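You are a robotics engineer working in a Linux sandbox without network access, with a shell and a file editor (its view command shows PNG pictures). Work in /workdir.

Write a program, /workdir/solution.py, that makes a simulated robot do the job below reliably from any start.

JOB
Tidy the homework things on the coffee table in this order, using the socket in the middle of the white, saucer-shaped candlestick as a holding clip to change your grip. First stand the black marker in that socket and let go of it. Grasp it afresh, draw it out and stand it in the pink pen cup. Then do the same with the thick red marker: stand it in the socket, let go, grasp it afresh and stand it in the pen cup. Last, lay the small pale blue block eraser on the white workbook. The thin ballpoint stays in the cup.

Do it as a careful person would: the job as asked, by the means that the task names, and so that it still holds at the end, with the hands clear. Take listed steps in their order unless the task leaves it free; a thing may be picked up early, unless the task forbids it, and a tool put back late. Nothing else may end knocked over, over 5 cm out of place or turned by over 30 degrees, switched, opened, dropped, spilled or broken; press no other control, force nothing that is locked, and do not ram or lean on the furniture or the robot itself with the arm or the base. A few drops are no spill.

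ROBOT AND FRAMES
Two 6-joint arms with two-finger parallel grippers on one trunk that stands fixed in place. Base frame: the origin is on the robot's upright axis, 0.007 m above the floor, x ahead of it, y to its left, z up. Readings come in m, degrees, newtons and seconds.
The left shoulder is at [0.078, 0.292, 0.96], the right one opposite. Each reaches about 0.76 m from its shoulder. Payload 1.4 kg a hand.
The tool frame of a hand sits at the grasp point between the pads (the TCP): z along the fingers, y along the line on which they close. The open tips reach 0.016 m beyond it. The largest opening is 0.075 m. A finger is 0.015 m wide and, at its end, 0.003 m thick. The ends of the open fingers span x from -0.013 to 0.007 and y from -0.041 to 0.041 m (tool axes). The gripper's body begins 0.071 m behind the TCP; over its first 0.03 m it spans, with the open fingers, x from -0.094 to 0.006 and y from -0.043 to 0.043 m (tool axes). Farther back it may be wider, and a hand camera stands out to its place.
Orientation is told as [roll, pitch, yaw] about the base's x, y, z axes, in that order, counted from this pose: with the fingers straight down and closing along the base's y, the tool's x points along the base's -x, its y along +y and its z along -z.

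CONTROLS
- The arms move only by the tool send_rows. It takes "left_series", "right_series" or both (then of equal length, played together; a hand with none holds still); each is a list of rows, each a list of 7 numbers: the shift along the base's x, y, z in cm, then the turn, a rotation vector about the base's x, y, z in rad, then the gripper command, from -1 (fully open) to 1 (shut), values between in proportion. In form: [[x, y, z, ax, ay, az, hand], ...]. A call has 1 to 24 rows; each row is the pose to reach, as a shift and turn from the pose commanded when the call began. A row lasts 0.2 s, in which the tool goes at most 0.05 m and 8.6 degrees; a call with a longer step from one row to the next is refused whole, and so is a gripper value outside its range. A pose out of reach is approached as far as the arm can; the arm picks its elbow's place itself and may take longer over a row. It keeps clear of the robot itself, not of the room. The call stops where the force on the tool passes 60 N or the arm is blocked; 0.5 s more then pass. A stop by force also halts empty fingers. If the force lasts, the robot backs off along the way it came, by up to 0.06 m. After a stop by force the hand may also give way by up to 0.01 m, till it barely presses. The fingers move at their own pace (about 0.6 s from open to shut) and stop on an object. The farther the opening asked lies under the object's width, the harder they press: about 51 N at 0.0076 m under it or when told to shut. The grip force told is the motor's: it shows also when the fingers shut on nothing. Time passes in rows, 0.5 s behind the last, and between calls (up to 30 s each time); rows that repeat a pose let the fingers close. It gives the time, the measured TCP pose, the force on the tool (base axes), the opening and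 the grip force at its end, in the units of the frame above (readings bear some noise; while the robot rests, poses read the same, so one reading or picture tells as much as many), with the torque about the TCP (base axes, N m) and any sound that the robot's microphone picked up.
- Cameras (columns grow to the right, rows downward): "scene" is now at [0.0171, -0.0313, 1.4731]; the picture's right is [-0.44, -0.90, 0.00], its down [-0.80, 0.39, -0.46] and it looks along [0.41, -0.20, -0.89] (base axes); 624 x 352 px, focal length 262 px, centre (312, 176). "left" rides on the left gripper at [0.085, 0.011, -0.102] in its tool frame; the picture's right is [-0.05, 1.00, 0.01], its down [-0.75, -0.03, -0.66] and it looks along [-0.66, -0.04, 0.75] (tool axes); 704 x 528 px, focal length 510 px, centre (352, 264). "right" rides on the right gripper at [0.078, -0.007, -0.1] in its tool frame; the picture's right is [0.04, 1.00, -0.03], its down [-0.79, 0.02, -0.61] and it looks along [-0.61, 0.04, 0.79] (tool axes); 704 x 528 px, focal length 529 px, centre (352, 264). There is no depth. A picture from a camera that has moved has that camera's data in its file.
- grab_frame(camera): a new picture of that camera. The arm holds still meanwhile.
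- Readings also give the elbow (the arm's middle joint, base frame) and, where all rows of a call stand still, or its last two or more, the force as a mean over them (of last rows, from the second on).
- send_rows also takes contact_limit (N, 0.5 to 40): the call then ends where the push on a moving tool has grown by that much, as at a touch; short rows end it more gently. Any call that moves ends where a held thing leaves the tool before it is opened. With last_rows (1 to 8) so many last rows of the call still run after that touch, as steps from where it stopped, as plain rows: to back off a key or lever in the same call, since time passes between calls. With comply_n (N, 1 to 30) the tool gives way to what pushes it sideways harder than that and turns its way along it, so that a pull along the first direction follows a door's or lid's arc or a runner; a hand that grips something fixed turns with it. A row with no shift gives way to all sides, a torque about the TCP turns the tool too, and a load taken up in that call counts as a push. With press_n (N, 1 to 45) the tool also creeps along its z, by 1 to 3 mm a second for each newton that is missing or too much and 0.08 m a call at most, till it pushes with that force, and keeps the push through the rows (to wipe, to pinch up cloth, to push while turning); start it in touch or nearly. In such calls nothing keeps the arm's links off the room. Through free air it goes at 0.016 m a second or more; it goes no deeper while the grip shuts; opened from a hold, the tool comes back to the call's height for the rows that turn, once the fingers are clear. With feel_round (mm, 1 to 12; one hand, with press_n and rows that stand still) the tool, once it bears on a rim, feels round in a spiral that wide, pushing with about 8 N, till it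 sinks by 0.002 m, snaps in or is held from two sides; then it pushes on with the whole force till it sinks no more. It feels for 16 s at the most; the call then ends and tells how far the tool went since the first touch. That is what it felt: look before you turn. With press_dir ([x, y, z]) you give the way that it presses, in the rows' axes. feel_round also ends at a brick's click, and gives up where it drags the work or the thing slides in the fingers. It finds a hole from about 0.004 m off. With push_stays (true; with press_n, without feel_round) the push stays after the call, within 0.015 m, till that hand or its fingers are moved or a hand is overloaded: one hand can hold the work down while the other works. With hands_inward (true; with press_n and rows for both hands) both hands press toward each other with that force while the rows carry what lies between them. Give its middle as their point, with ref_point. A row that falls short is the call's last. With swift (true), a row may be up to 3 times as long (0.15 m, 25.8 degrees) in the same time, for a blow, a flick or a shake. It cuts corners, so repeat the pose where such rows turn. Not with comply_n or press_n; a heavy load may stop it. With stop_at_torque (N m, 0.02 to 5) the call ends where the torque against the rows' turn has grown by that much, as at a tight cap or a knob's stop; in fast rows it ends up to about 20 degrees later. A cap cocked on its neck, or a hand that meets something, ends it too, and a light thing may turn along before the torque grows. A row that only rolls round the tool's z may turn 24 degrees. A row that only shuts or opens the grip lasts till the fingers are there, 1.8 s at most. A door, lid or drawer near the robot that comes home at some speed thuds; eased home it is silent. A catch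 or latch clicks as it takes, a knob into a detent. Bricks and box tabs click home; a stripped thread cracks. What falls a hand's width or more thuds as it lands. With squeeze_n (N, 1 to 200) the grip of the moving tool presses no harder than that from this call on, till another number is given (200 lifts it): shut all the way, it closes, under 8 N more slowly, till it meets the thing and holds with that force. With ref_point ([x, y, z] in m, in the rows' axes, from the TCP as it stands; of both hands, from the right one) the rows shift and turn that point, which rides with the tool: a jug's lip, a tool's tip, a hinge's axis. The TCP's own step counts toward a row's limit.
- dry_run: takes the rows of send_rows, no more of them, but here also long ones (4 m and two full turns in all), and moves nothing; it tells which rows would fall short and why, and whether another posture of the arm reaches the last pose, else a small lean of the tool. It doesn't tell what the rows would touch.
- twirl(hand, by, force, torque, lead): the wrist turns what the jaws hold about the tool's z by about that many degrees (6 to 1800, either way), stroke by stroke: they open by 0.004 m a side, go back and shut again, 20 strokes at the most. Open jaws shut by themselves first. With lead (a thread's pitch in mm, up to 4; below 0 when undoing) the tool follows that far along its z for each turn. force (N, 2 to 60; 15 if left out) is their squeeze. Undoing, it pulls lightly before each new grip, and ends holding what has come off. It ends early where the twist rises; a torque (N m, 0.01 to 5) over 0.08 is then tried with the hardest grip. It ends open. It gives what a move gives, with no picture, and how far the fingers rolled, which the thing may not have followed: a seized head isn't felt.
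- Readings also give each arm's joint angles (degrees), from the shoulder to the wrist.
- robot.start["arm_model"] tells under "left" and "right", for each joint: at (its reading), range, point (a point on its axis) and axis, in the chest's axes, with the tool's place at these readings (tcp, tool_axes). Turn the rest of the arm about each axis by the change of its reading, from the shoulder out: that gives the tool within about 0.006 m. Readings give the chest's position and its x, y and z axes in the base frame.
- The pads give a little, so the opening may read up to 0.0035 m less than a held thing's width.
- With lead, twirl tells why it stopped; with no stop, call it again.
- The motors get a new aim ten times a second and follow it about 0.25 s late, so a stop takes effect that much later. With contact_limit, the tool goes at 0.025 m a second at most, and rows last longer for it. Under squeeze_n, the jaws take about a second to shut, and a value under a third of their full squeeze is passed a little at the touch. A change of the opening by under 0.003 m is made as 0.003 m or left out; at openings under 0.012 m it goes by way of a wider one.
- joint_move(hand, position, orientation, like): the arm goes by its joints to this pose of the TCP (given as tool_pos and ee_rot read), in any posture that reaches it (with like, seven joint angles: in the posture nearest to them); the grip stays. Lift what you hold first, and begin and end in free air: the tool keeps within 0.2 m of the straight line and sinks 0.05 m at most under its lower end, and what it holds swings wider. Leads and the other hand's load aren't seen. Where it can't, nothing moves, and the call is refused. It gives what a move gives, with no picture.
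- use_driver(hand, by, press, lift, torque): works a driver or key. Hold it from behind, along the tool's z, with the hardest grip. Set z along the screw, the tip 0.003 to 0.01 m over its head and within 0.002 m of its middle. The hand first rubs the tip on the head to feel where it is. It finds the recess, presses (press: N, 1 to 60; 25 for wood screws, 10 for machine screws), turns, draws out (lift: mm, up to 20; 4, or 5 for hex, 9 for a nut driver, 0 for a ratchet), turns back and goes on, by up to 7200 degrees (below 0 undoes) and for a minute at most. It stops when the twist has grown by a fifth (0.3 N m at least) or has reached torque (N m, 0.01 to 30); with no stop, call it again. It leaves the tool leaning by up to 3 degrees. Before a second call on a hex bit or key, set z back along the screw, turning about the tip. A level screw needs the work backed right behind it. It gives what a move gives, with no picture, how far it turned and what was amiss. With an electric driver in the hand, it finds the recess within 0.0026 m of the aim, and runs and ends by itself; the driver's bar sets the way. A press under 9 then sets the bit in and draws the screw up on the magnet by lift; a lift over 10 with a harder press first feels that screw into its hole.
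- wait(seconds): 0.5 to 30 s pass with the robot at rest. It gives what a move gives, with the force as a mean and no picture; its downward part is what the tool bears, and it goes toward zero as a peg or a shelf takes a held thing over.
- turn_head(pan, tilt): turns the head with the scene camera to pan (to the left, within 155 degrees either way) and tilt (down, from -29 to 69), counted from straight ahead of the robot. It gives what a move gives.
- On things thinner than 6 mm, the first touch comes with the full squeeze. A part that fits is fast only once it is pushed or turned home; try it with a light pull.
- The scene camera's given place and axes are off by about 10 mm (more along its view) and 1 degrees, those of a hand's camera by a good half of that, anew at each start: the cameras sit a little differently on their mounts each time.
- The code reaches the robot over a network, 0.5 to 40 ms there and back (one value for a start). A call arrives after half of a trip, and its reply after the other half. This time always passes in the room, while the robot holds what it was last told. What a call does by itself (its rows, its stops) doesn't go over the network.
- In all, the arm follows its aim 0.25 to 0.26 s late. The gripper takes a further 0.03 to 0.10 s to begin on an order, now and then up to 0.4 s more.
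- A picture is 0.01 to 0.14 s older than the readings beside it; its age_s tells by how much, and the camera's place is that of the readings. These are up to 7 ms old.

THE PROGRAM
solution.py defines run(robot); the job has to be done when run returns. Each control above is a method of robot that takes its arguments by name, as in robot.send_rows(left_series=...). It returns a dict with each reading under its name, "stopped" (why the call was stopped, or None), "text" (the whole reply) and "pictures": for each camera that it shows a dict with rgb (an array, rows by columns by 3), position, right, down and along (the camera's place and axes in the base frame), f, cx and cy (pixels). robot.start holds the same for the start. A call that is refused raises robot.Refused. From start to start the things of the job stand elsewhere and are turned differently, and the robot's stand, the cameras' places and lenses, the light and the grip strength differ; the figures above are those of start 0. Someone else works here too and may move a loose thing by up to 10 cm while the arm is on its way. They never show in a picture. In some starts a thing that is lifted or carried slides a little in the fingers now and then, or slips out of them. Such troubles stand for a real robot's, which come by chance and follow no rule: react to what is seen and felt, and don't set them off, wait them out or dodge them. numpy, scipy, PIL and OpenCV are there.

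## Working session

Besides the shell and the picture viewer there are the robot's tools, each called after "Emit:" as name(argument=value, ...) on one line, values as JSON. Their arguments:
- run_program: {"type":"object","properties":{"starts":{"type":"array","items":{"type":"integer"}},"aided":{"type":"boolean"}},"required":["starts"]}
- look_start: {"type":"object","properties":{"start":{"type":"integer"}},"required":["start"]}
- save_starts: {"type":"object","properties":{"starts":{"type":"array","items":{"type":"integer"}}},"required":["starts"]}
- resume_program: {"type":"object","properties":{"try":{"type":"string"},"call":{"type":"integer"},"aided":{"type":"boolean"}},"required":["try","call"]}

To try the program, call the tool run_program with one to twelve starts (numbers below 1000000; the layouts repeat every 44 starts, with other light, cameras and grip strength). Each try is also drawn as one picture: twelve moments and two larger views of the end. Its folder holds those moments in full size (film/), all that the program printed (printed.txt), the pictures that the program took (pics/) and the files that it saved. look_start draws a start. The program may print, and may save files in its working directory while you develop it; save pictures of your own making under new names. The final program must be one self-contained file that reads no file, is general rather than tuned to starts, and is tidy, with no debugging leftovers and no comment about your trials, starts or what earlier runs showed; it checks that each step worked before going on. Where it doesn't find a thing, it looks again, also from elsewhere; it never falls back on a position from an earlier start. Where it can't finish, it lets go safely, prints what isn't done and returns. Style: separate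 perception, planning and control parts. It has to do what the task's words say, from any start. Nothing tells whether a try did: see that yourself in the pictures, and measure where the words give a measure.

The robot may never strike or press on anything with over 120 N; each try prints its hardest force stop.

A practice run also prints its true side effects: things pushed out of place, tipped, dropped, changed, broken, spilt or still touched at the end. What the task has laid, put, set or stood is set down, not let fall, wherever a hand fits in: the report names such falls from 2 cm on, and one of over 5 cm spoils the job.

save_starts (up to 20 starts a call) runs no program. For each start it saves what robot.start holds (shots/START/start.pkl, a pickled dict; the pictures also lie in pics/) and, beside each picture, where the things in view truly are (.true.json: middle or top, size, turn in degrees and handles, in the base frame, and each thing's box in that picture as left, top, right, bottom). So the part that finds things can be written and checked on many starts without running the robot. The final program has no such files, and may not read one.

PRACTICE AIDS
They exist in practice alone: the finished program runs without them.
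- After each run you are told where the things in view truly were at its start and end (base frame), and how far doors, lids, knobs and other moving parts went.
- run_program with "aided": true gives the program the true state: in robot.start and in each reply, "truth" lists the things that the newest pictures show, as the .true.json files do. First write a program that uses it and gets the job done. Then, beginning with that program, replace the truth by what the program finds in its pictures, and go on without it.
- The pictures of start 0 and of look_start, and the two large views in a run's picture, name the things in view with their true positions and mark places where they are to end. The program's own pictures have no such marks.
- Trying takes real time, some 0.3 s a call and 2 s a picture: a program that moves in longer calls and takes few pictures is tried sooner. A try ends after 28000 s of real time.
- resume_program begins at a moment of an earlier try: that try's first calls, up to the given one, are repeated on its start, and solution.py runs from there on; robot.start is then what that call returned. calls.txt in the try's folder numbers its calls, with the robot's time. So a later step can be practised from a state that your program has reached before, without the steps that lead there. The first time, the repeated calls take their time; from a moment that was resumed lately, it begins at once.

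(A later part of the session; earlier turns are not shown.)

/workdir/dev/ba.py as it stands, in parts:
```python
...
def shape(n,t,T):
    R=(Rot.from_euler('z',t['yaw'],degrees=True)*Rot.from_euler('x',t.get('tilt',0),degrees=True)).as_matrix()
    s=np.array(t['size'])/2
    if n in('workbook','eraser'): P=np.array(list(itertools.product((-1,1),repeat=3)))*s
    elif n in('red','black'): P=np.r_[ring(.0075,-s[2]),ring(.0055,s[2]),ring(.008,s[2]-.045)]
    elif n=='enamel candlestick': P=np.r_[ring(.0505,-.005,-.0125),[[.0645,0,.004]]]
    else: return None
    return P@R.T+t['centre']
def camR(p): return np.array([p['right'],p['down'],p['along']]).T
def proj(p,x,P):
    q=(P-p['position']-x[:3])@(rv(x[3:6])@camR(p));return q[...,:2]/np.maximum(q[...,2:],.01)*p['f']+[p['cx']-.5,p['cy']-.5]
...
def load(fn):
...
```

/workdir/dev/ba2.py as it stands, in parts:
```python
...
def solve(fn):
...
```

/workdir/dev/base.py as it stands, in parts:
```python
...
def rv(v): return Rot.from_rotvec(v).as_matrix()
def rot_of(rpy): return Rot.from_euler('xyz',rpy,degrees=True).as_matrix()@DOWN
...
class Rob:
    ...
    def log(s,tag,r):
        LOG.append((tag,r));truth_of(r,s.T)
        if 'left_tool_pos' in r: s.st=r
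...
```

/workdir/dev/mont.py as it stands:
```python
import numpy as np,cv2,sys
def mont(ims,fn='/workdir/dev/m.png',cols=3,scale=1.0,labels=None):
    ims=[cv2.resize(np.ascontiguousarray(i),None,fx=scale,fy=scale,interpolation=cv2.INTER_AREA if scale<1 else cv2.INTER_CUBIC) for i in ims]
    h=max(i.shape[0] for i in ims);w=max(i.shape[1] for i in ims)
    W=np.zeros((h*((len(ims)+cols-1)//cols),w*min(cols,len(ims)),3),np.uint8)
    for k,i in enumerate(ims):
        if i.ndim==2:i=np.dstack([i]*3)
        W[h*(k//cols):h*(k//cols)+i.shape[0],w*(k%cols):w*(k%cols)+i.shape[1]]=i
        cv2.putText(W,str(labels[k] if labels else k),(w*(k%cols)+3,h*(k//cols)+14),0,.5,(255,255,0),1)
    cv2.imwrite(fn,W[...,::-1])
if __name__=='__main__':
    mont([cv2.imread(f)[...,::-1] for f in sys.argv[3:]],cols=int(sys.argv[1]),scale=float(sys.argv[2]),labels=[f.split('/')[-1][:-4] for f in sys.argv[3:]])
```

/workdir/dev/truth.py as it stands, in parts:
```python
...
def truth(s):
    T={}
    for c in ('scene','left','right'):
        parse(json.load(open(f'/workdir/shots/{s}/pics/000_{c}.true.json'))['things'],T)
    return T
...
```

View /workdir/dev/m.png

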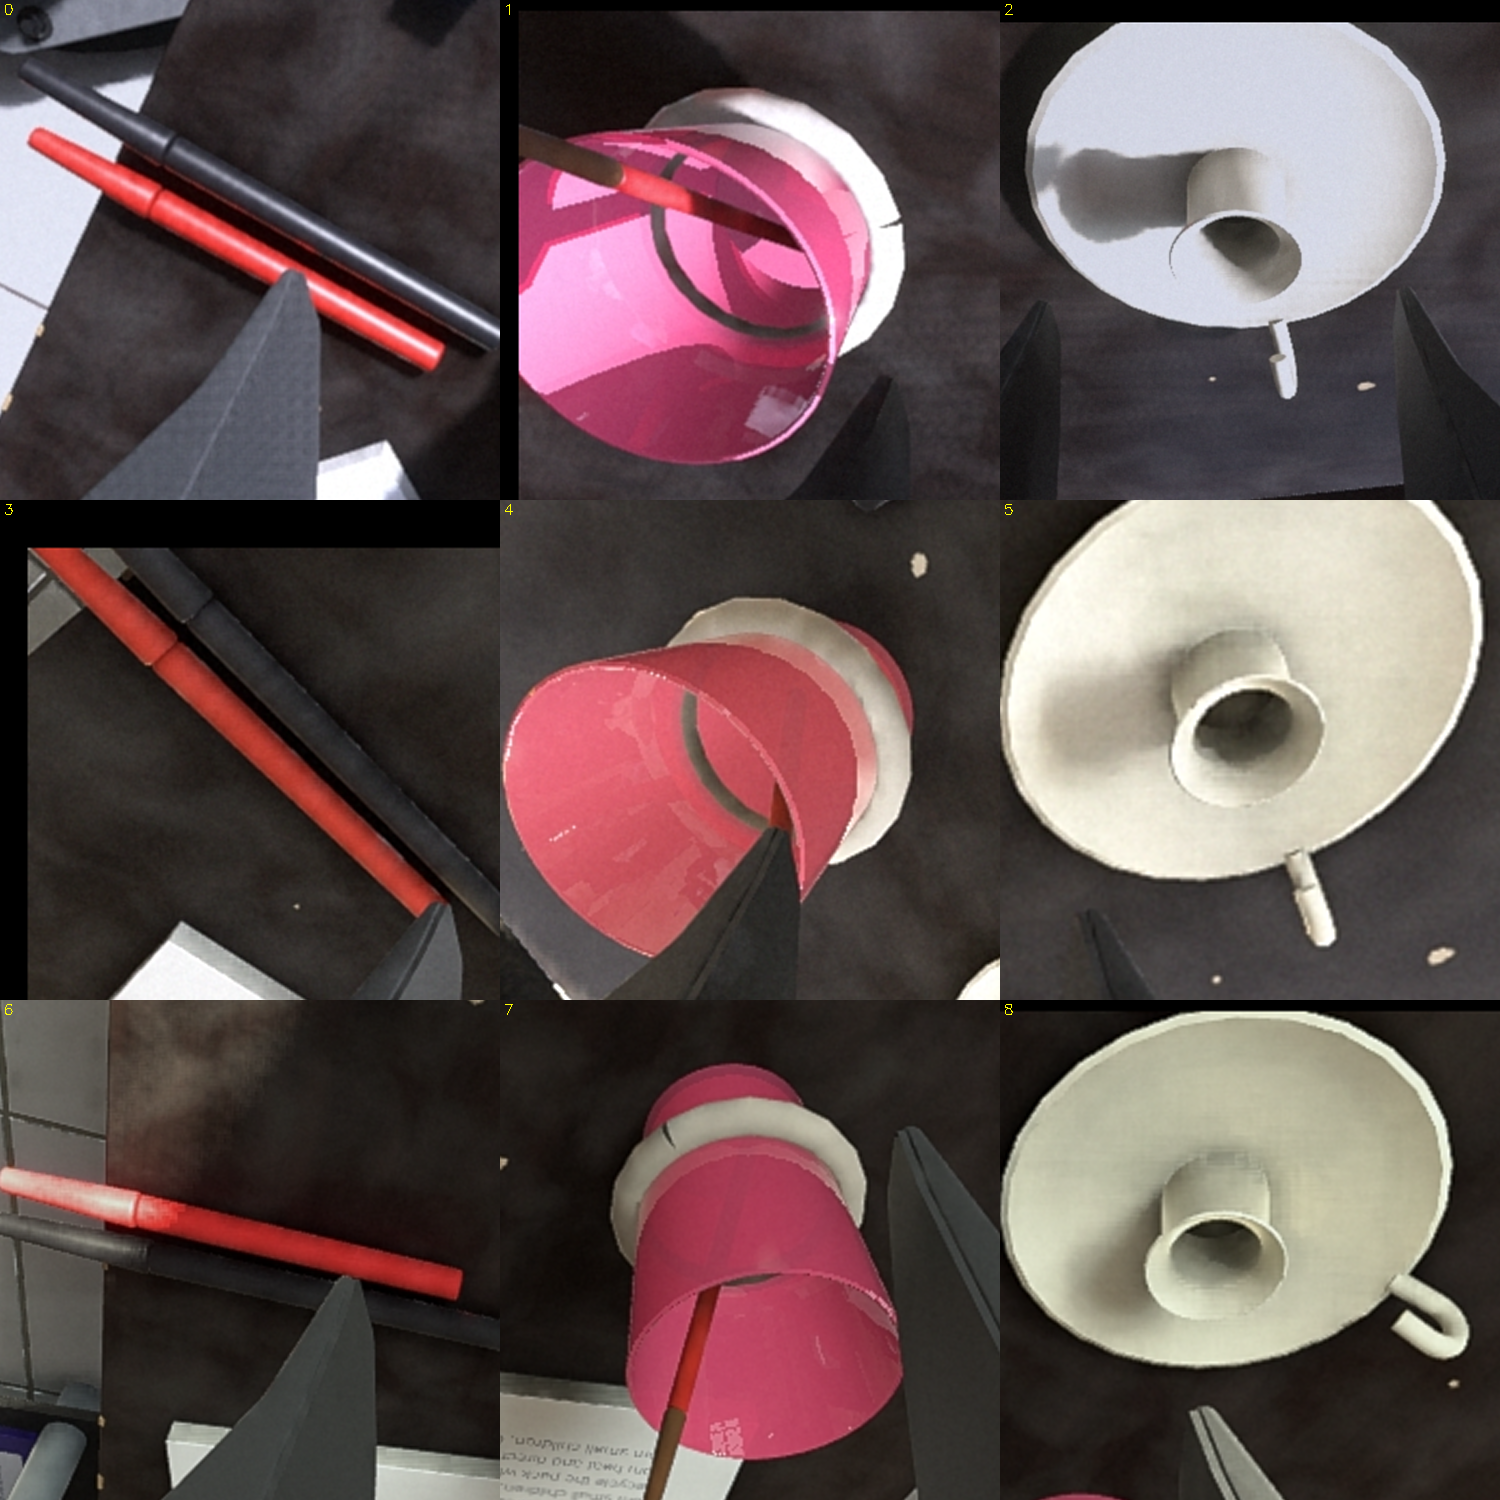

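```bash
mkdir -p /workdir/dev/parts; cd /workdir/dev/parts
cat > p1_geometry.py <<'EOF'
"""Tidy the homework things on the coffee table.

Each marker is stood in the candlestick's socket, let go, grasped afresh and stood in the pen
cup; then the eraser is laid on the workbook.

Parts: geometry, kinematics, perception, planning, control, and the job itself.
Lengths are in metres, angles in radians, poses are 4x4 matrices; most functions also take stacks.
"""
import itertools

import cv2
import numpy as np
from scipy import ndimage
from scipy.spatial.transform import Rotation

# ======================================================================================
# Geometry
# ======================================================================================

X, Y, Z = np.eye(3)
DEG = np.pi / 180
LEVEL = np.array([1.0, 1.0, 0.0])


def norm(v):
    return np.linalg.norm(v, axis=-1)


def dot(a, b):
    return (a * b).sum(-1)


def unit(v):
    return v / np.maximum(norm(v), 1e-12)[..., None]


def times(amount, direction):
    return np.asarray(amount, float)[..., None] * direction


def heading(angle):
    return times(np.cos(angle), X) + times(np.sin(angle), Y)


def frame(rotation, origin):
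    rotation, origin = np.asarray(rotation), np.asarray(origin)
    pose = np.zeros(np.broadcast_shapes(rotation.shape[:-2], origin.shape[:-1]) + (4, 4))
    pose[..., :3, :3], pose[..., :3, 3], pose[..., 3, 3] = rotation, origin, 1
    return pose


def shift(offset):
    return frame(np.eye(3), offset)


def turn(vector):
    vector = np.array(vector, float)
    rotation = Rotation.from_rotvec(vector.reshape(-1, 3)).as_matrix()
    return frame(rotation.reshape(vector.shape + (3,)), np.zeros(3))


def turn_of(pose):
    return Rotation.from_matrix(pose[..., :3, :3]).as_rotvec()


def swing(a, b):
    """The shortest turn that takes direction a to direction b."""
    normal = np.cross(a, b)
    return turn(times(np.arctan2(norm(normal), dot(a, b)), unit(normal)))


def nudge(twist):
    return shift(twist[..., :3]) @ turn(twist[..., 3:])


def origin(pose):
    return pose[..., :3, 3]


def axis(pose, index):
    return pose[..., :3, index]


def inverse(pose):
    rotation = np.swapaxes(pose[..., :3, :3], -1, -2)
    return frame(rotation, -dot(rotation, origin(pose)[..., None, :]))


def place(pose, points):
    return points @ np.swapaxes(pose[..., :3, :3], -1, -2) + origin(pose)[..., None, :]


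def segment_distance(points, a, b):
    along = np.clip(dot(points - a, b - a) / max(dot(b - a, b - a), 1e-12), 0, 1)
    return norm(points - a - times(along, b - a))


def grid(*values):
    """Every combination of the given values, as one flat array for each."""
    return [v.ravel() for v in np.meshgrid(*values, indexing='ij')]


# ======================================================================================
# Kinematics. Joints: azimuth, shoulder, elbow, wrist pitch, wrist yaw, roll.
# ======================================================================================

SIDES = {'left': 1, 'right': -1}
ARM_ROOT = np.array([0.06, 0.30, 0.96])
SHOULDER, UPPER_ARM, FOREARM, WRIST = 0.02, 0.264, 0.2522, 0.074
TCP = np.array([0.044, 0.0, 0.1663])
STAND_EDGE_X, STAND_Z = 0.16, 0.88
FULLY_OPEN = 0.075


def arm_root(side):
    return ARM_ROOT * [1, SIDES[side], 1]


def arm_frames(side, q):
    """The poses of elbow, wrist, flange and tool."""
    q = np.moveaxis(np.asarray(q), -1, 0)
    shoulder = shift(arm_root(side)) @ turn(times(q[0], Z)) @ shift(SHOULDER * X)
    elbow = shoulder @ turn(times(q[1], Y)) @ shift(UPPER_ARM * Z)
    wrist = elbow @ turn(times(q[2], Y)) @ shift(FOREARM * Z)
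    flange = wrist @ turn(times(q[3], Y)) @ shift(WRIST * Z)
    tool = flange @ turn(times(q[4], -X)) @ turn(times(q[5], Z)) @ shift(TCP)
    return elbow, wrist, flange, tool


def tool_pose(side, q):
    return arm_frames(side, q)[-1]


def joints_for(side, tool):
    """Joint angles for a tool pose; beyond the reach the elbow comes out straight."""
    x, z = axis(tool, 0), axis(tool, 2)
    flange = origin(tool @ shift(-TCP)) - arm_root(side)
    azimuth = np.arctan2(flange[..., 1], flange[..., 0])
    ahead, aside = heading(azimuth), heading(azimuth + np.pi / 2)
    pitch = np.arctan2(dot(z, ahead), z[..., 2]) % (2 * np.pi)
    out = dot(flange, ahead) - SHOULDER - WRIST * np.sin(pitch)
    up = flange[..., 2] - WRIST * np.cos(pitch)
    bend = (out ** 2 + up ** 2 - UPPER_ARM ** 2 - FOREARM ** 2) / (2 * UPPER_ARM * FOREARM)
    elbow = np.arccos(np.clip(bend, -1, 1))
    shoulder = np.arctan2(out, up) - np.arctan2(FOREARM * np.sin(elbow),
                                                UPPER_ARM + FOREARM * np.cos(elbow))
    across = unit(aside - times(dot(aside, z), z))
    roll = np.arctan2(dot(x, across), dot(x, np.cross(across, z)))
    yaw = np.arcsin(np.clip(dot(z, aside), -1, 1))
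    return np.stack([azimuth, shoulder, elbow, pitch - shoulder - elbow, yaw, roll], -1)


def reach_margin(side, q):
    """Roughly how far the tool can still go before a joint ends or the arm meets the stand."""
    azimuth, shoulder, elbow, pitch, yaw, roll = np.moveaxis(q, -1, 0)
    inward = -SIDES[side] * azimuth / DEG
    lowest = np.interp(inward, [48, 55, 60, 65, 70, 85], [118, 109, 105, 103, 99, 60]) * DEG
    margins = [(UPPER_ARM + FOREARM) * (1 - np.cos(elbow / 2)) - 0.002,
               0.25 * (lowest - shoulder), 0.25 * (125 * DEG - elbow),
               0.25 * (100 * DEG - abs(azimuth)), 0.25 * (shoulder + 5 * DEG),
               0.15 * (88 * DEG - abs(pitch - 13.8 * DEG)),
               0.15 * (80 * DEG - abs(yaw)), 0.12 * (119 * DEG - abs(roll))]
    for part in np.linspace(0, 1, 6):
        reach = part * FOREARM
        out = SHOULDER + UPPER_ARM * np.sin(shoulder) + reach * np.sin(shoulder + elbow)
        up = UPPER_ARM * np.cos(shoulder) + reach * np.cos(shoulder + elbow)
        before = np.maximum(ARM_ROOT[0] + out * np.cos(azimuth) - STAND_EDGE_X, 0)
        beside = np.maximum(abs(ARM_ROOT[2] + up - STAND_Z) - 0.013, 0)
        margins.append(np.hypot(before, beside) - 0.030 - 0.014 * part)
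    return np.min(margins, 0)
EOF
cat > p2_fit.py <<'EOF'


# ======================================================================================
# Perception, 1: shapes, pictures, and the fitting of outlines to edges
# ======================================================================================

def lathe(*profile):
    """Corner points of a convex solid of revolution about z, from (radius, height) pairs."""
    ring = heading(np.linspace(0, 2 * np.pi, 36, endpoint=False))
    return np.vstack([radius * ring + height * Z for radius, height in profile])


def block(length, width, height):
    return np.array(list(itertools.product((-.5, .5), (-.5, .5), (0, 1)))) * [length, width, height]


class Unknown:
    """Numbers that are estimated, with a prior belief that they are near zero."""

    def __init__(self, *sigma):
        self.sigma = np.maximum(sigma, 1e-7)
        self.value = np.zeros(len(sigma))


class Body:
    """A convex shape whose pose is known up to a small error; it rides on a carrier."""

    def __init__(self, kind, carrier, guess, sigma):
        self.kind, self.carrier, self.guess, self.error = kind, carrier, guess, Unknown(*sigma)

    def local(self):
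        return self.guess @ nudge(self.error.value)

    def pose(self, view=None):
        return self.carrier(view) @ self.local()

    def in_camera(self, view, points):
        return place(inverse(view.camera()) @ self.pose(view), self.kind.sized(points))


class Kind:
    """What a thing looks like: its shape, its unknown size and the cue that shows its edge."""

    def __init__(self, name, corners, cue, size_sigma=(0.01, 0.01)):
        self.name, self.corners, self.cue, self.size = name, corners, cue, Unknown(*size_sigma)
        self.size_axes = [0, 1, 2] if len(size_sigma) == 3 else [0, 0, 1]

    def sized(self, points):
        return points * (1 + self.size.value[..., None, self.size_axes])


def cue_image(rgb, cue):
    """A picture in which the thing is lighter than its ground, in units of a clear edge."""
    red, green, blue = np.moveaxis(rgb.astype(np.float32), -1, 0)
    if cue == 'white':
        return np.minimum(green, blue) / 8
    if cue == 'red':
        return (red - green) / 5
    if cue == 'blue':
        return (2 * blue - red) / 8
    return -np.log(red + green + blue + 45) / 0.03


class View:
    """One picture, with the place of its camera as far as that is known."""

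    def __init__(self, picture, rig):
        self.rgb, self.focal, self.rig = picture['rgb'], picture['f'], rig
        self.centre = np.array([picture['cx'], picture['cy']]) - 0.5
        self.free = np.ones(self.rgb.shape[:2], np.uint8)
        self.gradients = {}

    def pixels(self, points):
        return points[..., :2] / np.maximum(points[..., 2:], 0.01) * self.focal + self.centre

    def project(self, points):
        return self.pixels(place(inverse(self.camera()), points))

    def shows(self, pixels):
        return sample(self.free, pixels, cv2.INTER_NEAREST) > 0

    def gradient(self, cue):
        if cue not in self.gradients:
            image = cv2.GaussianBlur(cue_image(self.rgb, cue), (0, 0), 0.7)
            self.gradients[cue] = np.dstack([cv2.Sobel(image, -1, 1, 0), cv2.Sobel(image, -1, 0, 1)]) / 8
        return self.gradients[cue]


def sample(image, pixels, mode=cv2.INTER_LINEAR):
    where = pixels.astype(np.float32).reshape(-1, pixels.shape[-2], 2)
    return cv2.remap(image, where, None, mode).reshape(pixels.shape[:-1] + image.shape[2:])


class Outline:
    """Points on a body's silhouette in one view, and the picture's edges that match them."""

    def __init__(self, body, view):
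        self.body, self.view = body, view
        corners = body.kind.corners
        seen = body.in_camera(view, corners)
        pixels = view.pixels(seen)
        start = cv2.convexHull(pixels.astype(np.float32), returnPoints=False)[:, 0]
        end = np.roll(start, -1)
        side = pixels[end] - pixels[start]
        way = np.r_[0, np.cumsum(norm(side))]
        count = int(np.clip(way[-1] / 3, 24, 160))
        at = np.interp((np.arange(count) + 0.5) / count * way[-1], way, np.arange(len(way)))
        edge, part = at.astype(int), (at % 1)[:, None]
        a, b = start[edge], end[edge]
        depth = np.maximum(seen[:, 2:], 0.01)
        part = part * depth[a] / (part * depth[a] + (1 - part) * depth[b])
        self.points = corners[a] + part * (corners[b] - corners[a])
        self.pixels = view.pixels(seen[a] + part * (seen[b] - seen[a]))
        self.normals = unit(side[edge, ::-1] * [1, -1])
        self.visible = view.shows(self.pixels)
        self.weights = np.zeros(count)

    def response(self, pixels):
        """From 0 to 1, how clearly the picture has an edge like the outline's at these pixels."""
        slope = sample(self.view.gradient(self.body.kind.cue), pixels)
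        across = -dot(slope, self.normals)
        along = dot(slope, self.normals[:, ::-1] * [1, -1])
        across, along = (ndimage.uniform_filter1d(v, 3, mode='wrap') for v in (across, along))
        if self.body.kind.cue == 'any':
            across = abs(across)
        return np.maximum(across - 1.5 * abs(along), 0) * self.view.shows(pixels)

    def match(self, reach):
        """Move each point along its normal to the best edge within reach."""
        steps = np.linspace(-reach, reach, 25)
        response = self.response(self.pixels + steps[:, None, None] * self.normals)
        best = (np.sqrt(response) * (1 - 0.3 * (steps[:, None] / reach) ** 2)).argmax(0)
        strength = response[best, np.arange(len(best))] * (abs(steps[best]) < reach)
        self.pixels = self.pixels + times(steps[best], self.normals)
        self.weights = self.visible * strength / (strength + 1)
        return self

    def misfit(self):
        return dot(self.view.pixels(self.body.in_camera(self.view, self.points)) - self.pixels,
                   self.normals)

    def unknowns(self):
        return [self.body.error, self.body.kind.size, *self.view.unknowns()]


def adjust(outlines, unknowns, tolerance, rounds=2):
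    """Robust least squares: change the unknowns so that the outlines lie on their edges."""
    ends = np.cumsum([len(u.value) for u in unknowns])
    columns = {u: np.arange(end - len(u.value), end) for u, end in zip(unknowns, ends)}
    sigma = np.concatenate([u.sigma for u in unknowns])
    for _ in range(rounds):
        matrix = np.eye(len(sigma))
        pull = -np.concatenate([u.value for u in unknowns]) / sigma
        for outline in outlines:
            used = [u for u in outline.unknowns() if u in columns]
            misfit, slopes = linearise(outline.misfit, used)
            index = np.concatenate([columns[u] for u in used])
            slopes = slopes * sigma[index, None]
            weights = 0.3 * outline.weights / (1 + (misfit / tolerance) ** 2) ** 2
            matrix[np.ix_(index, index)] += (slopes * weights) @ slopes.T
            pull[index] -= (slopes * weights) @ misfit
        step = np.linalg.solve(matrix, pull) * sigma
        for u in unknowns:
            u.value = u.value + step[columns[u]]


def linearise(function, unknowns, step=1e-6):
    """The function's value and its slopes, from one call on a stack of changed unknowns."""
    values = [u.value for u in unknowns]
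    count = sum(map(len, values))
    changes = np.split(step * np.eye(count + 1, count, -1), np.cumsum([len(v) for v in values]), 1)
    for u, change in zip(unknowns, changes):
        u.value = u.value + change
    result = function()
    for u, value in zip(unknowns, values):
        u.value = value
    result = np.broadcast_to(result, (count + 1, result.shape[-1]))
    return result[0], (result[1:] - result[0]) / step
EOF
cd ..; cat > shp.py <<'EOF'
import pickle,ba,truth as tr
from mont import mont
exec(open('parts/p1_geometry.py').read()+open('parts/p2_fit.py').read())
from scipy.optimize import least_squares
np.set_printoptions(precision=2,suppress=True,linewidth=200)
class V2(View):
    def __init__(s,v):
        View.__init__(s,v['p'],None);s.T=frame(ba.rv(v['x'][3:])@ba.camR(v['p']),v['p']['position']+v['x'][:3]);s.free[170:,:250]=0;s.free[170:,420:]=0;s.free[400:]=0
    def camera(s): return s.T
    def unknowns(s): return []
# profile from rays: signed distance to axis vs. height
import matplotlib; matplotlib.use('Agg')
EOF
python3 -c "import matplotlib" 2>&1 | tail -1
```

```text
ModuleNotFoundError: No module named 'matplotlib'
```

```bash
cd /workdir/dev; sed -i '$d' shp.py; cat >> shp.py <<'EOF'
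def hulldist(px,pts):
    h=px[cv2.convexHull(px.astype(np.float32),returnPoints=False)[:,0]];n=unit((np.roll(h,-1,0)-h)[:,::-1]*[1,-1]);return (pts@n.T-dot(h,n)).max(1)
for s in (0,2,16,23):
    V,z=pickle.load(open(f'w_{s}.pkl','rb'));T=tr.truth(s);V=[V2(v) for v in V];zt=T['coffee table']['foot_top_z'][1]
    y=np.radians(T['red']['yaw']+90);d=heading(y)
    for name,cue,G,prof,x0 in (('cup','red',shift(np.r_[T['pen cup']['centre'][:2],zt]),lambda x:lathe((x[0],x[1]),(x[2],x[3])),[.033,.055,.038,.125]),
        ('saucer','white',shift(np.r_[T['white candlestick_top']['top'][:2],zt]),lambda x:lathe((x[0],x[1])),[.057,.0095]),
        ('red','red',shift(np.r_[T['red']['centre'][:2],zt+.0075])@swing(Z,-d),lambda x:lathe((x[0],-x[4]),(x[1],-.03),(x[2],.04),(x[3],x[4])),[.0065,.0075,.008,.0053,.0925])):
        k=Kind(name,prof(x0),cue);b=Body(k,lambda v:np.eye(4),G,[.005]*3+[.02 if name=='red' else 0]*2+[0]);x=np.array(x0)
        if name!='red': b.error.sigma[2]=1e-7
        for reach in (10,5,3,3):
            O=[Outline(b,v).match(reach) for v in V];O=[o for o in O if o.weights.mean()>.3];adjust(O,[b.error],reach)
            if reach>3: continue
            def res(z):
                b.error.value=z[-6:];k.corners=prof(z[:-6])
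                return np.concatenate([hulldist(o.view.pixels(b.in_camera(o.view,k.corners)),o.pixels[o.weights>.5]) for o in O]+[z[-6:]/b.error.sigma])
            r=least_squares(res,np.r_[x,b.error.value],loss='cauchy',x_scale=.001,diff_step=None,max_nfev=15);x=r.x[:-6];res(r.x)
        print(s,name,len(O),x*1000,b.error.value*1000,np.median(abs(r.fun)).round(2))
EOF
time python3 shp.py
```

```text
0 cup 7 [ 34.42  52.02  42.21 126.77] [-0.91  1.14 -0.    0.    0.   -0.  ] 0.31
0 saucer 22 [58.57 10.02] [-0.07 -0.09 -0.    0.   -0.    0.  ] 0.14
0 red 6 [ 6.62  6.74  7.11  4.45 92.7 ] [ 1.16 -0.56  0.28  8.17 -2.75  0.  ] 0.16
2 cup 10 [ 35.6   59.21  41.49 122.21] [ 0.22  1.9  -0.   -0.    0.   -0.  ] 0.62
2 saucer 26 [57.63  7.62] [ 1.    0.93  0.    0.   -0.   -0.  ] 0.48
2 red 10 [ 7.02  4.83  6.57  5.09 95.27] [  3.63   6.01   0.94 -13.89  51.25   0.  ] 0.61
16 cup 14 [ 34.6   49.66  41.69 122.8 ] [-0.72  2.65 -0.    0.    0.    0.  ] 0.24
16 saucer 21 [57.37  8.95] [ 0.39  0.41 -0.    0.   -0.   -0.  ] 0.22
16 red 11 [ 6.64  1.88  7.03  4.63 91.09] [ -0.37   4.58  -1.59 -11.78   8.89  -0.  ] 0.19
23 cup 10 [ 34.46  47.86  42.14 122.56] [-2.68 -0.29  0.   -0.    0.   -0.  ] 0.49
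23 saucer 18 [58.09  7.5 ] [ 0.66 -0.01 -0.    0.    0.    0.  ] 0.54
23 red 11 [ 6.41 -5.37  7.2   5.92 92.08] [ -0.29   5.87   4.37 -30.83  13.27  -0.  ] 0.34
real	0m2.828s
user	0m4.240s
sys	0m0.176s
```

```bash
cd /workdir/dev; cat > fin.py <<'EOF'
import pickle,ba,base,truth as tr
from mont import mont
exec(open('parts/p1_geometry.py').read()+open('parts/p2_fit.py').read())
np.set_printoptions(precision=2,suppress=True,linewidth=200)
ims=[]
for s in (0,2,16,23):
    V,z=pickle.load(open(f'w_{s}.pkl','rb'));v=V[0];st=v['st'];p0=np.array(st['left_tool_pos']);R0=base.rot_of(st['left_ee_rot'])
    M=frame(ba.rv(z[9:12])@R0.T@ba.camR(v['p']),R0.T@(v['p']['position']-p0)+z[6:9]);print(s,z[6:9]*1000,origin(M)*1000)
    A=0
    for v in V:
        if v['st']['left_gripper_width']<.07: continue
        g=cv2.GaussianBlur(np.log(v['p']['rgb'].astype(np.float32).sum(2)+45),(0,0),.7);c=cv2.Sobel(g,-1,1,0)+1j*cv2.Sobel(g,-1,0,1);A=A+c*c/(abs(c)**2+.15**2)
    im=np.dstack([(abs(A)/abs(A).max()*255).astype(np.uint8)]*3);K=2;im=cv2.resize(im,None,fx=K,fy=K);vw=View(v['p'],None)
    for sg in (1,-1):
        for P,col in (([(.007,0,.016),(.007,0,-.05)],(255,0,0)),([(.007,.003,.016),(.007,.007,0),(.007,.013,-.02),(.007,.019,-.047)],(0,255,0)),([(.007,0,.016),(-.02,0,0),(-.04,0,-.025),(-.095,0,-.05)],(0,128,255))):
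            P=(np.array(P)+[0,.0375,0])*[1,sg,1];u=(vw.pixels(place(inverse(M),P))+.5)*K
            cv2.polylines(im,[u.astype(np.int32)],False,col,1)
            for a in u:cv2.circle(im,tuple(a.astype(int)),3,col,1)
    ims.append(im[300:])
mont(ims[:4],cols=2,scale=.7)
EOF
python3 fin.py
```

```text
0 [  5.87   0.06 -11.86] [  89.84   11.05 -112.73]
2 [ 2.67 -8.76  0.48] [  83.48    2.74 -101.85]
16 [-0.17 -1.32 -6.48] [  82.5     7.22 -109.97]
23 [  8.19  -6.53 -23.55] [  91.26    2.77 -122.91]
```

View /workdir/dev/m.png

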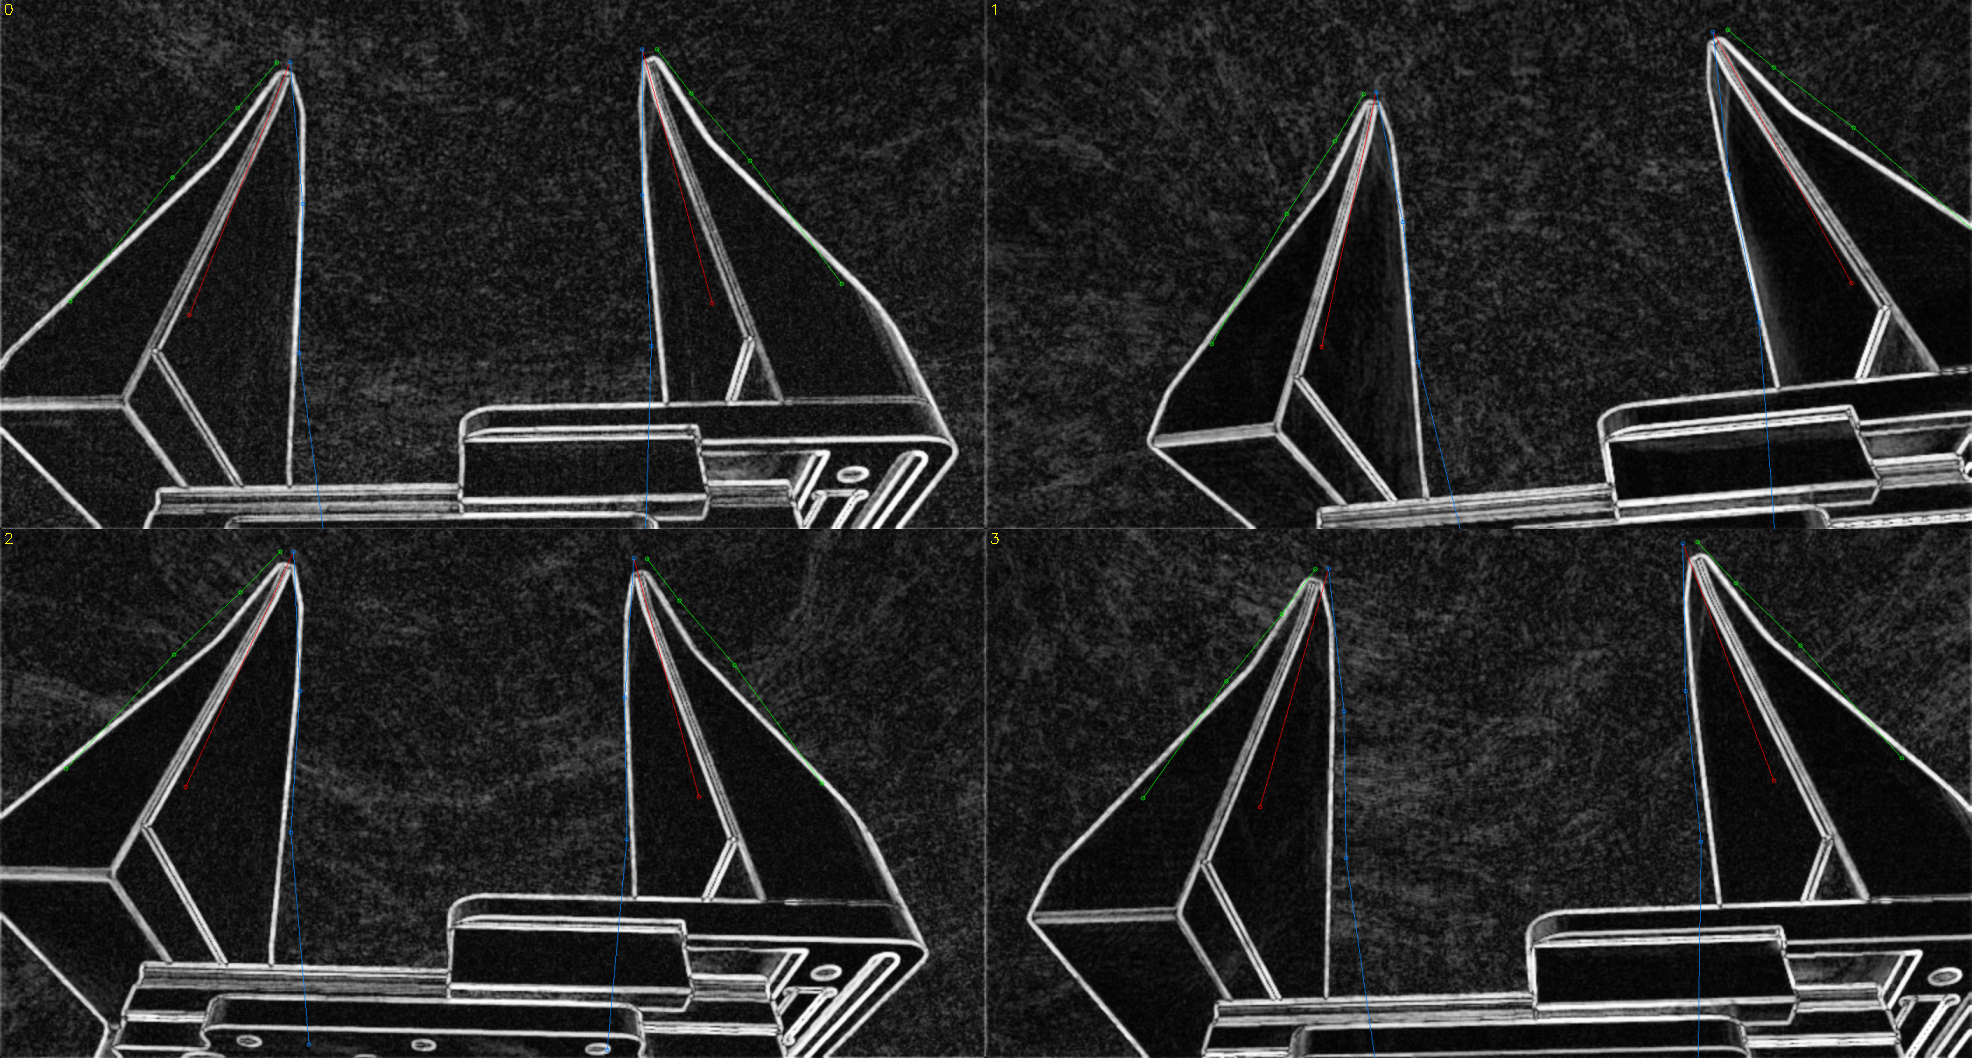

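```bash
cd /workdir/dev; cat > fin.py <<'EOF'
import pickle,ba,base,truth as tr
from mont import mont
from scipy.optimize import least_squares
exec(open('parts/p1_geometry.py').read()+open('parts/p2_fit.py').read())
np.set_printoptions(precision=1,suppress=True,linewidth=200)
D=[]
for s in (0,2,16,23):
    V,z=pickle.load(open(f'w_{s}.pkl','rb'));v=V[0];st=v['st'];p0=np.array(st['left_tool_pos']);R0=base.rot_of(st['left_ee_rot'])
    M=frame(ba.rv(z[9:12])@R0.T@ba.camR(v['p']),R0.T@(v['p']['position']-p0)+z[6:9])
    A=0
    for v in V:
        if v['st']['left_gripper_width']<.07: continue
        g=cv2.GaussianBlur(np.log(v['p']['rgb'].astype(np.float32).sum(2)+45),(0,0),.7);c=cv2.Sobel(g,-1,1,0)+1j*cv2.Sobel(g,-1,0,1);A=A+c*c/(abs(c)**2+.4**2)
    D.append((View(v['p'],None),M,cv2.GaussianBlur((abs(A)/abs(A).max()).astype(np.float32),(0,0),1),z[6:12]))
P0=np.array([(6,19,-47),(6,5,-15),(5.5,2.2,12.5),(5,1.2,15),(4,0,14.5),(-2,0,10.5),(-20,0,0),(-45,0,-28)])/1000
SG=np.array([(.2,5,.2),(.2,5,5),(.2,2,2),(.2,.3,.3),(.5,.3,1),(3,.2,3),(.5,.3,.5),(.5,1,.5)])/1000
def poly(z,k,sg):
    P=P0+z[:24].reshape(-1,3);vw,M,A,_=D[k];return vw.pixels(place(inverse(shift(z[24+6*k:27+6*k])@M@turn(z[27+6*k:30+6*k])),(P+[0,.0375,0])*[1,sg,1]))
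z=np.zeros(48)
for reach in (8,5,3,3):
    ob=[]
    for k in range(4):
        for sg in(1,-1):
            u=poly(z,k,sg);I=[];Q=[]
            for i in range(7):
                n=unit((u[i+1]-u[i])[::-1]*[1,-1]);m=int(np.clip(norm(u[i+1]-u[i]),3,14))
                for t in (np.arange(m)+.5)/m:
                    st=np.linspace(-reach,reach,41);q=u[i]+t*(u[i+1]-u[i])+st[:,None]*n;r=sample(D[k][2],q,cv2.INTER_CUBIC)*(1-.1*(st/reach)**2);I.append(i);Q.append(q[r.argmax()])
            ob.append((k,sg,np.array(I),np.array(Q)))
    def res(z):
        o=[z[:24]/SG.ravel(),z[24:]/np.tile([.003]*3+[.004]*3,4)]
        for k,sg,I,Q in ob:
            u=poly(z,k,sg);n=unit(np.diff(u,axis=0)[:,::-1]*[1,-1]);o.append(dot(Q-u[I],n[I]))
        return np.concatenate(o)
    r=least_squares(res,z,loss='soft_l1',x_scale=.001);z=r.x
print(np.median(abs(r.fun)),(P0+z[:24].reshape(-1,3))*1000);print(z[24:].reshape(-1,6)*1000);print(np.array([d[3][:3] for d in D])*1000+z[24:].reshape(-1,6)[:,:3]*1000)
ims=[]
for k in range(4):
    for sg in(1,-1):
        u=poly(z,k,sg);c=u[3]+[0,40];K=4;im=cv2.warpAffine(np.dstack([(D[k][2]*255).astype(np.uint8)]*3),np.array([[K,0,200-K*c[0]],[0,K,200-K*c[1]]]),(400,400));cv2.polylines(im,[((u-c)*K+200.5).astype(np.int32)],False,(255,0,0),1);ims.append(im)
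mont(ims,cols=4,scale=.8)
EOF
python3 fin.py
```

```text
0.18967468620021766 [[  6.1  20.9 -47. ]
 [  5.9   7.  -13.2]
 [  5.4   2.7  13.7]
 [  5.    1.3  15. ]
 [  3.8   0.1  14.6]
 [ -4.3  -0.6  12.6]
 [-19.6   0.2  -0.2]
 [-45.    2.  -28. ]]
[[ -0.7  -0.6   0.2   1.9   1.   -0.5]
 [  0.4   0.3  -2.4   5.1   0.3   1.6]
 [ -0.5  -0.4   0.8   4.    2.8  -4.3]
 [  2.6 -11.5  12.4 -51.1  74.2   3.2]]
[[  5.2  -0.5 -11.7]
 [  3.   -8.5  -1.9]
 [ -0.6  -1.7  -5.6]
 [ 10.8 -18.  -11.2]]
```

View /workdir/dev/m.png

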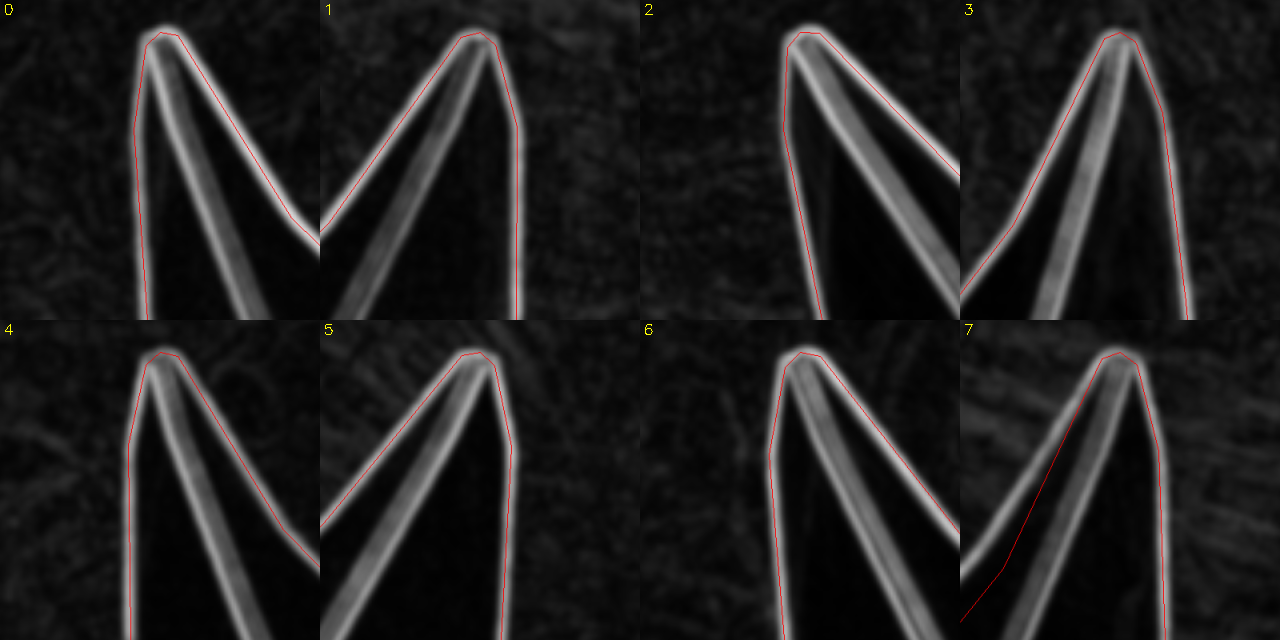

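```bash
cd /workdir/dev; cat > blk.py <<'EOF'
import pickle,ba,truth as tr,numpy as np,cv2
from mont import mont
ims=[];lab=[]
def crop(p,x,T):
    t=T['black'];y=np.radians(t['yaw']+90);d=np.array([np.cos(y),np.sin(y),0]);n=np.array([-d[1],d[0],0])
    a,b=np.meshgrid(np.arange(-.13,.13,.001),np.arange(-.045,.045,.001));P=t['centre']+a[...,None]*d+b[...,None]*n
    u=ba.proj(p,x,P).astype(np.float32);c=u[45,25:-25];ok=((c[:,0]>0)&(c[:,0]<704)&(c[:,1]>0)&((c[:,1]<200)|((abs(c[:,0]-340)<110)&(c[:,1]<400)))).mean()
    return ok,cv2.remap(cv2.GaussianBlur(p['rgb'].astype(np.float32),(0,0),.8),u,None,cv2.INTER_LINEAR)
def show(c,l):
    r,g,b=np.moveaxis(c,-1,0);bl=np.log((b+15)/(r+15));bl=(bl-np.median(bl))*700+128
    ims.append(np.hstack([np.clip((c/255)**.6*330,0,255),np.dstack([np.clip(bl,0,255)]*3)]).astype(np.uint8));lab.append(l)
for s in (0,2,16,23):
    V,z=pickle.load(open(f'w_{s}.pkl','rb'));T=tr.truth(s);C=sorted([crop(v['p'],v['x'],T) for v in V],key=lambda a:-a[0])
    for ok,c in C[:3]: show(c,s)
for s in range(1,46):
    T=tr.truth(s);st=tr.start(s)
    for k in('left','right'):
        ok,c=crop(st['pictures'][k],np.zeros(6),T)
        if ok>.6 and len(ims)<42: show(c,f'{s}{k[0]}');break
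mont(ims,cols=3,labels=lab)
EOF
python3 blk.py
```

```text
(no output)
```

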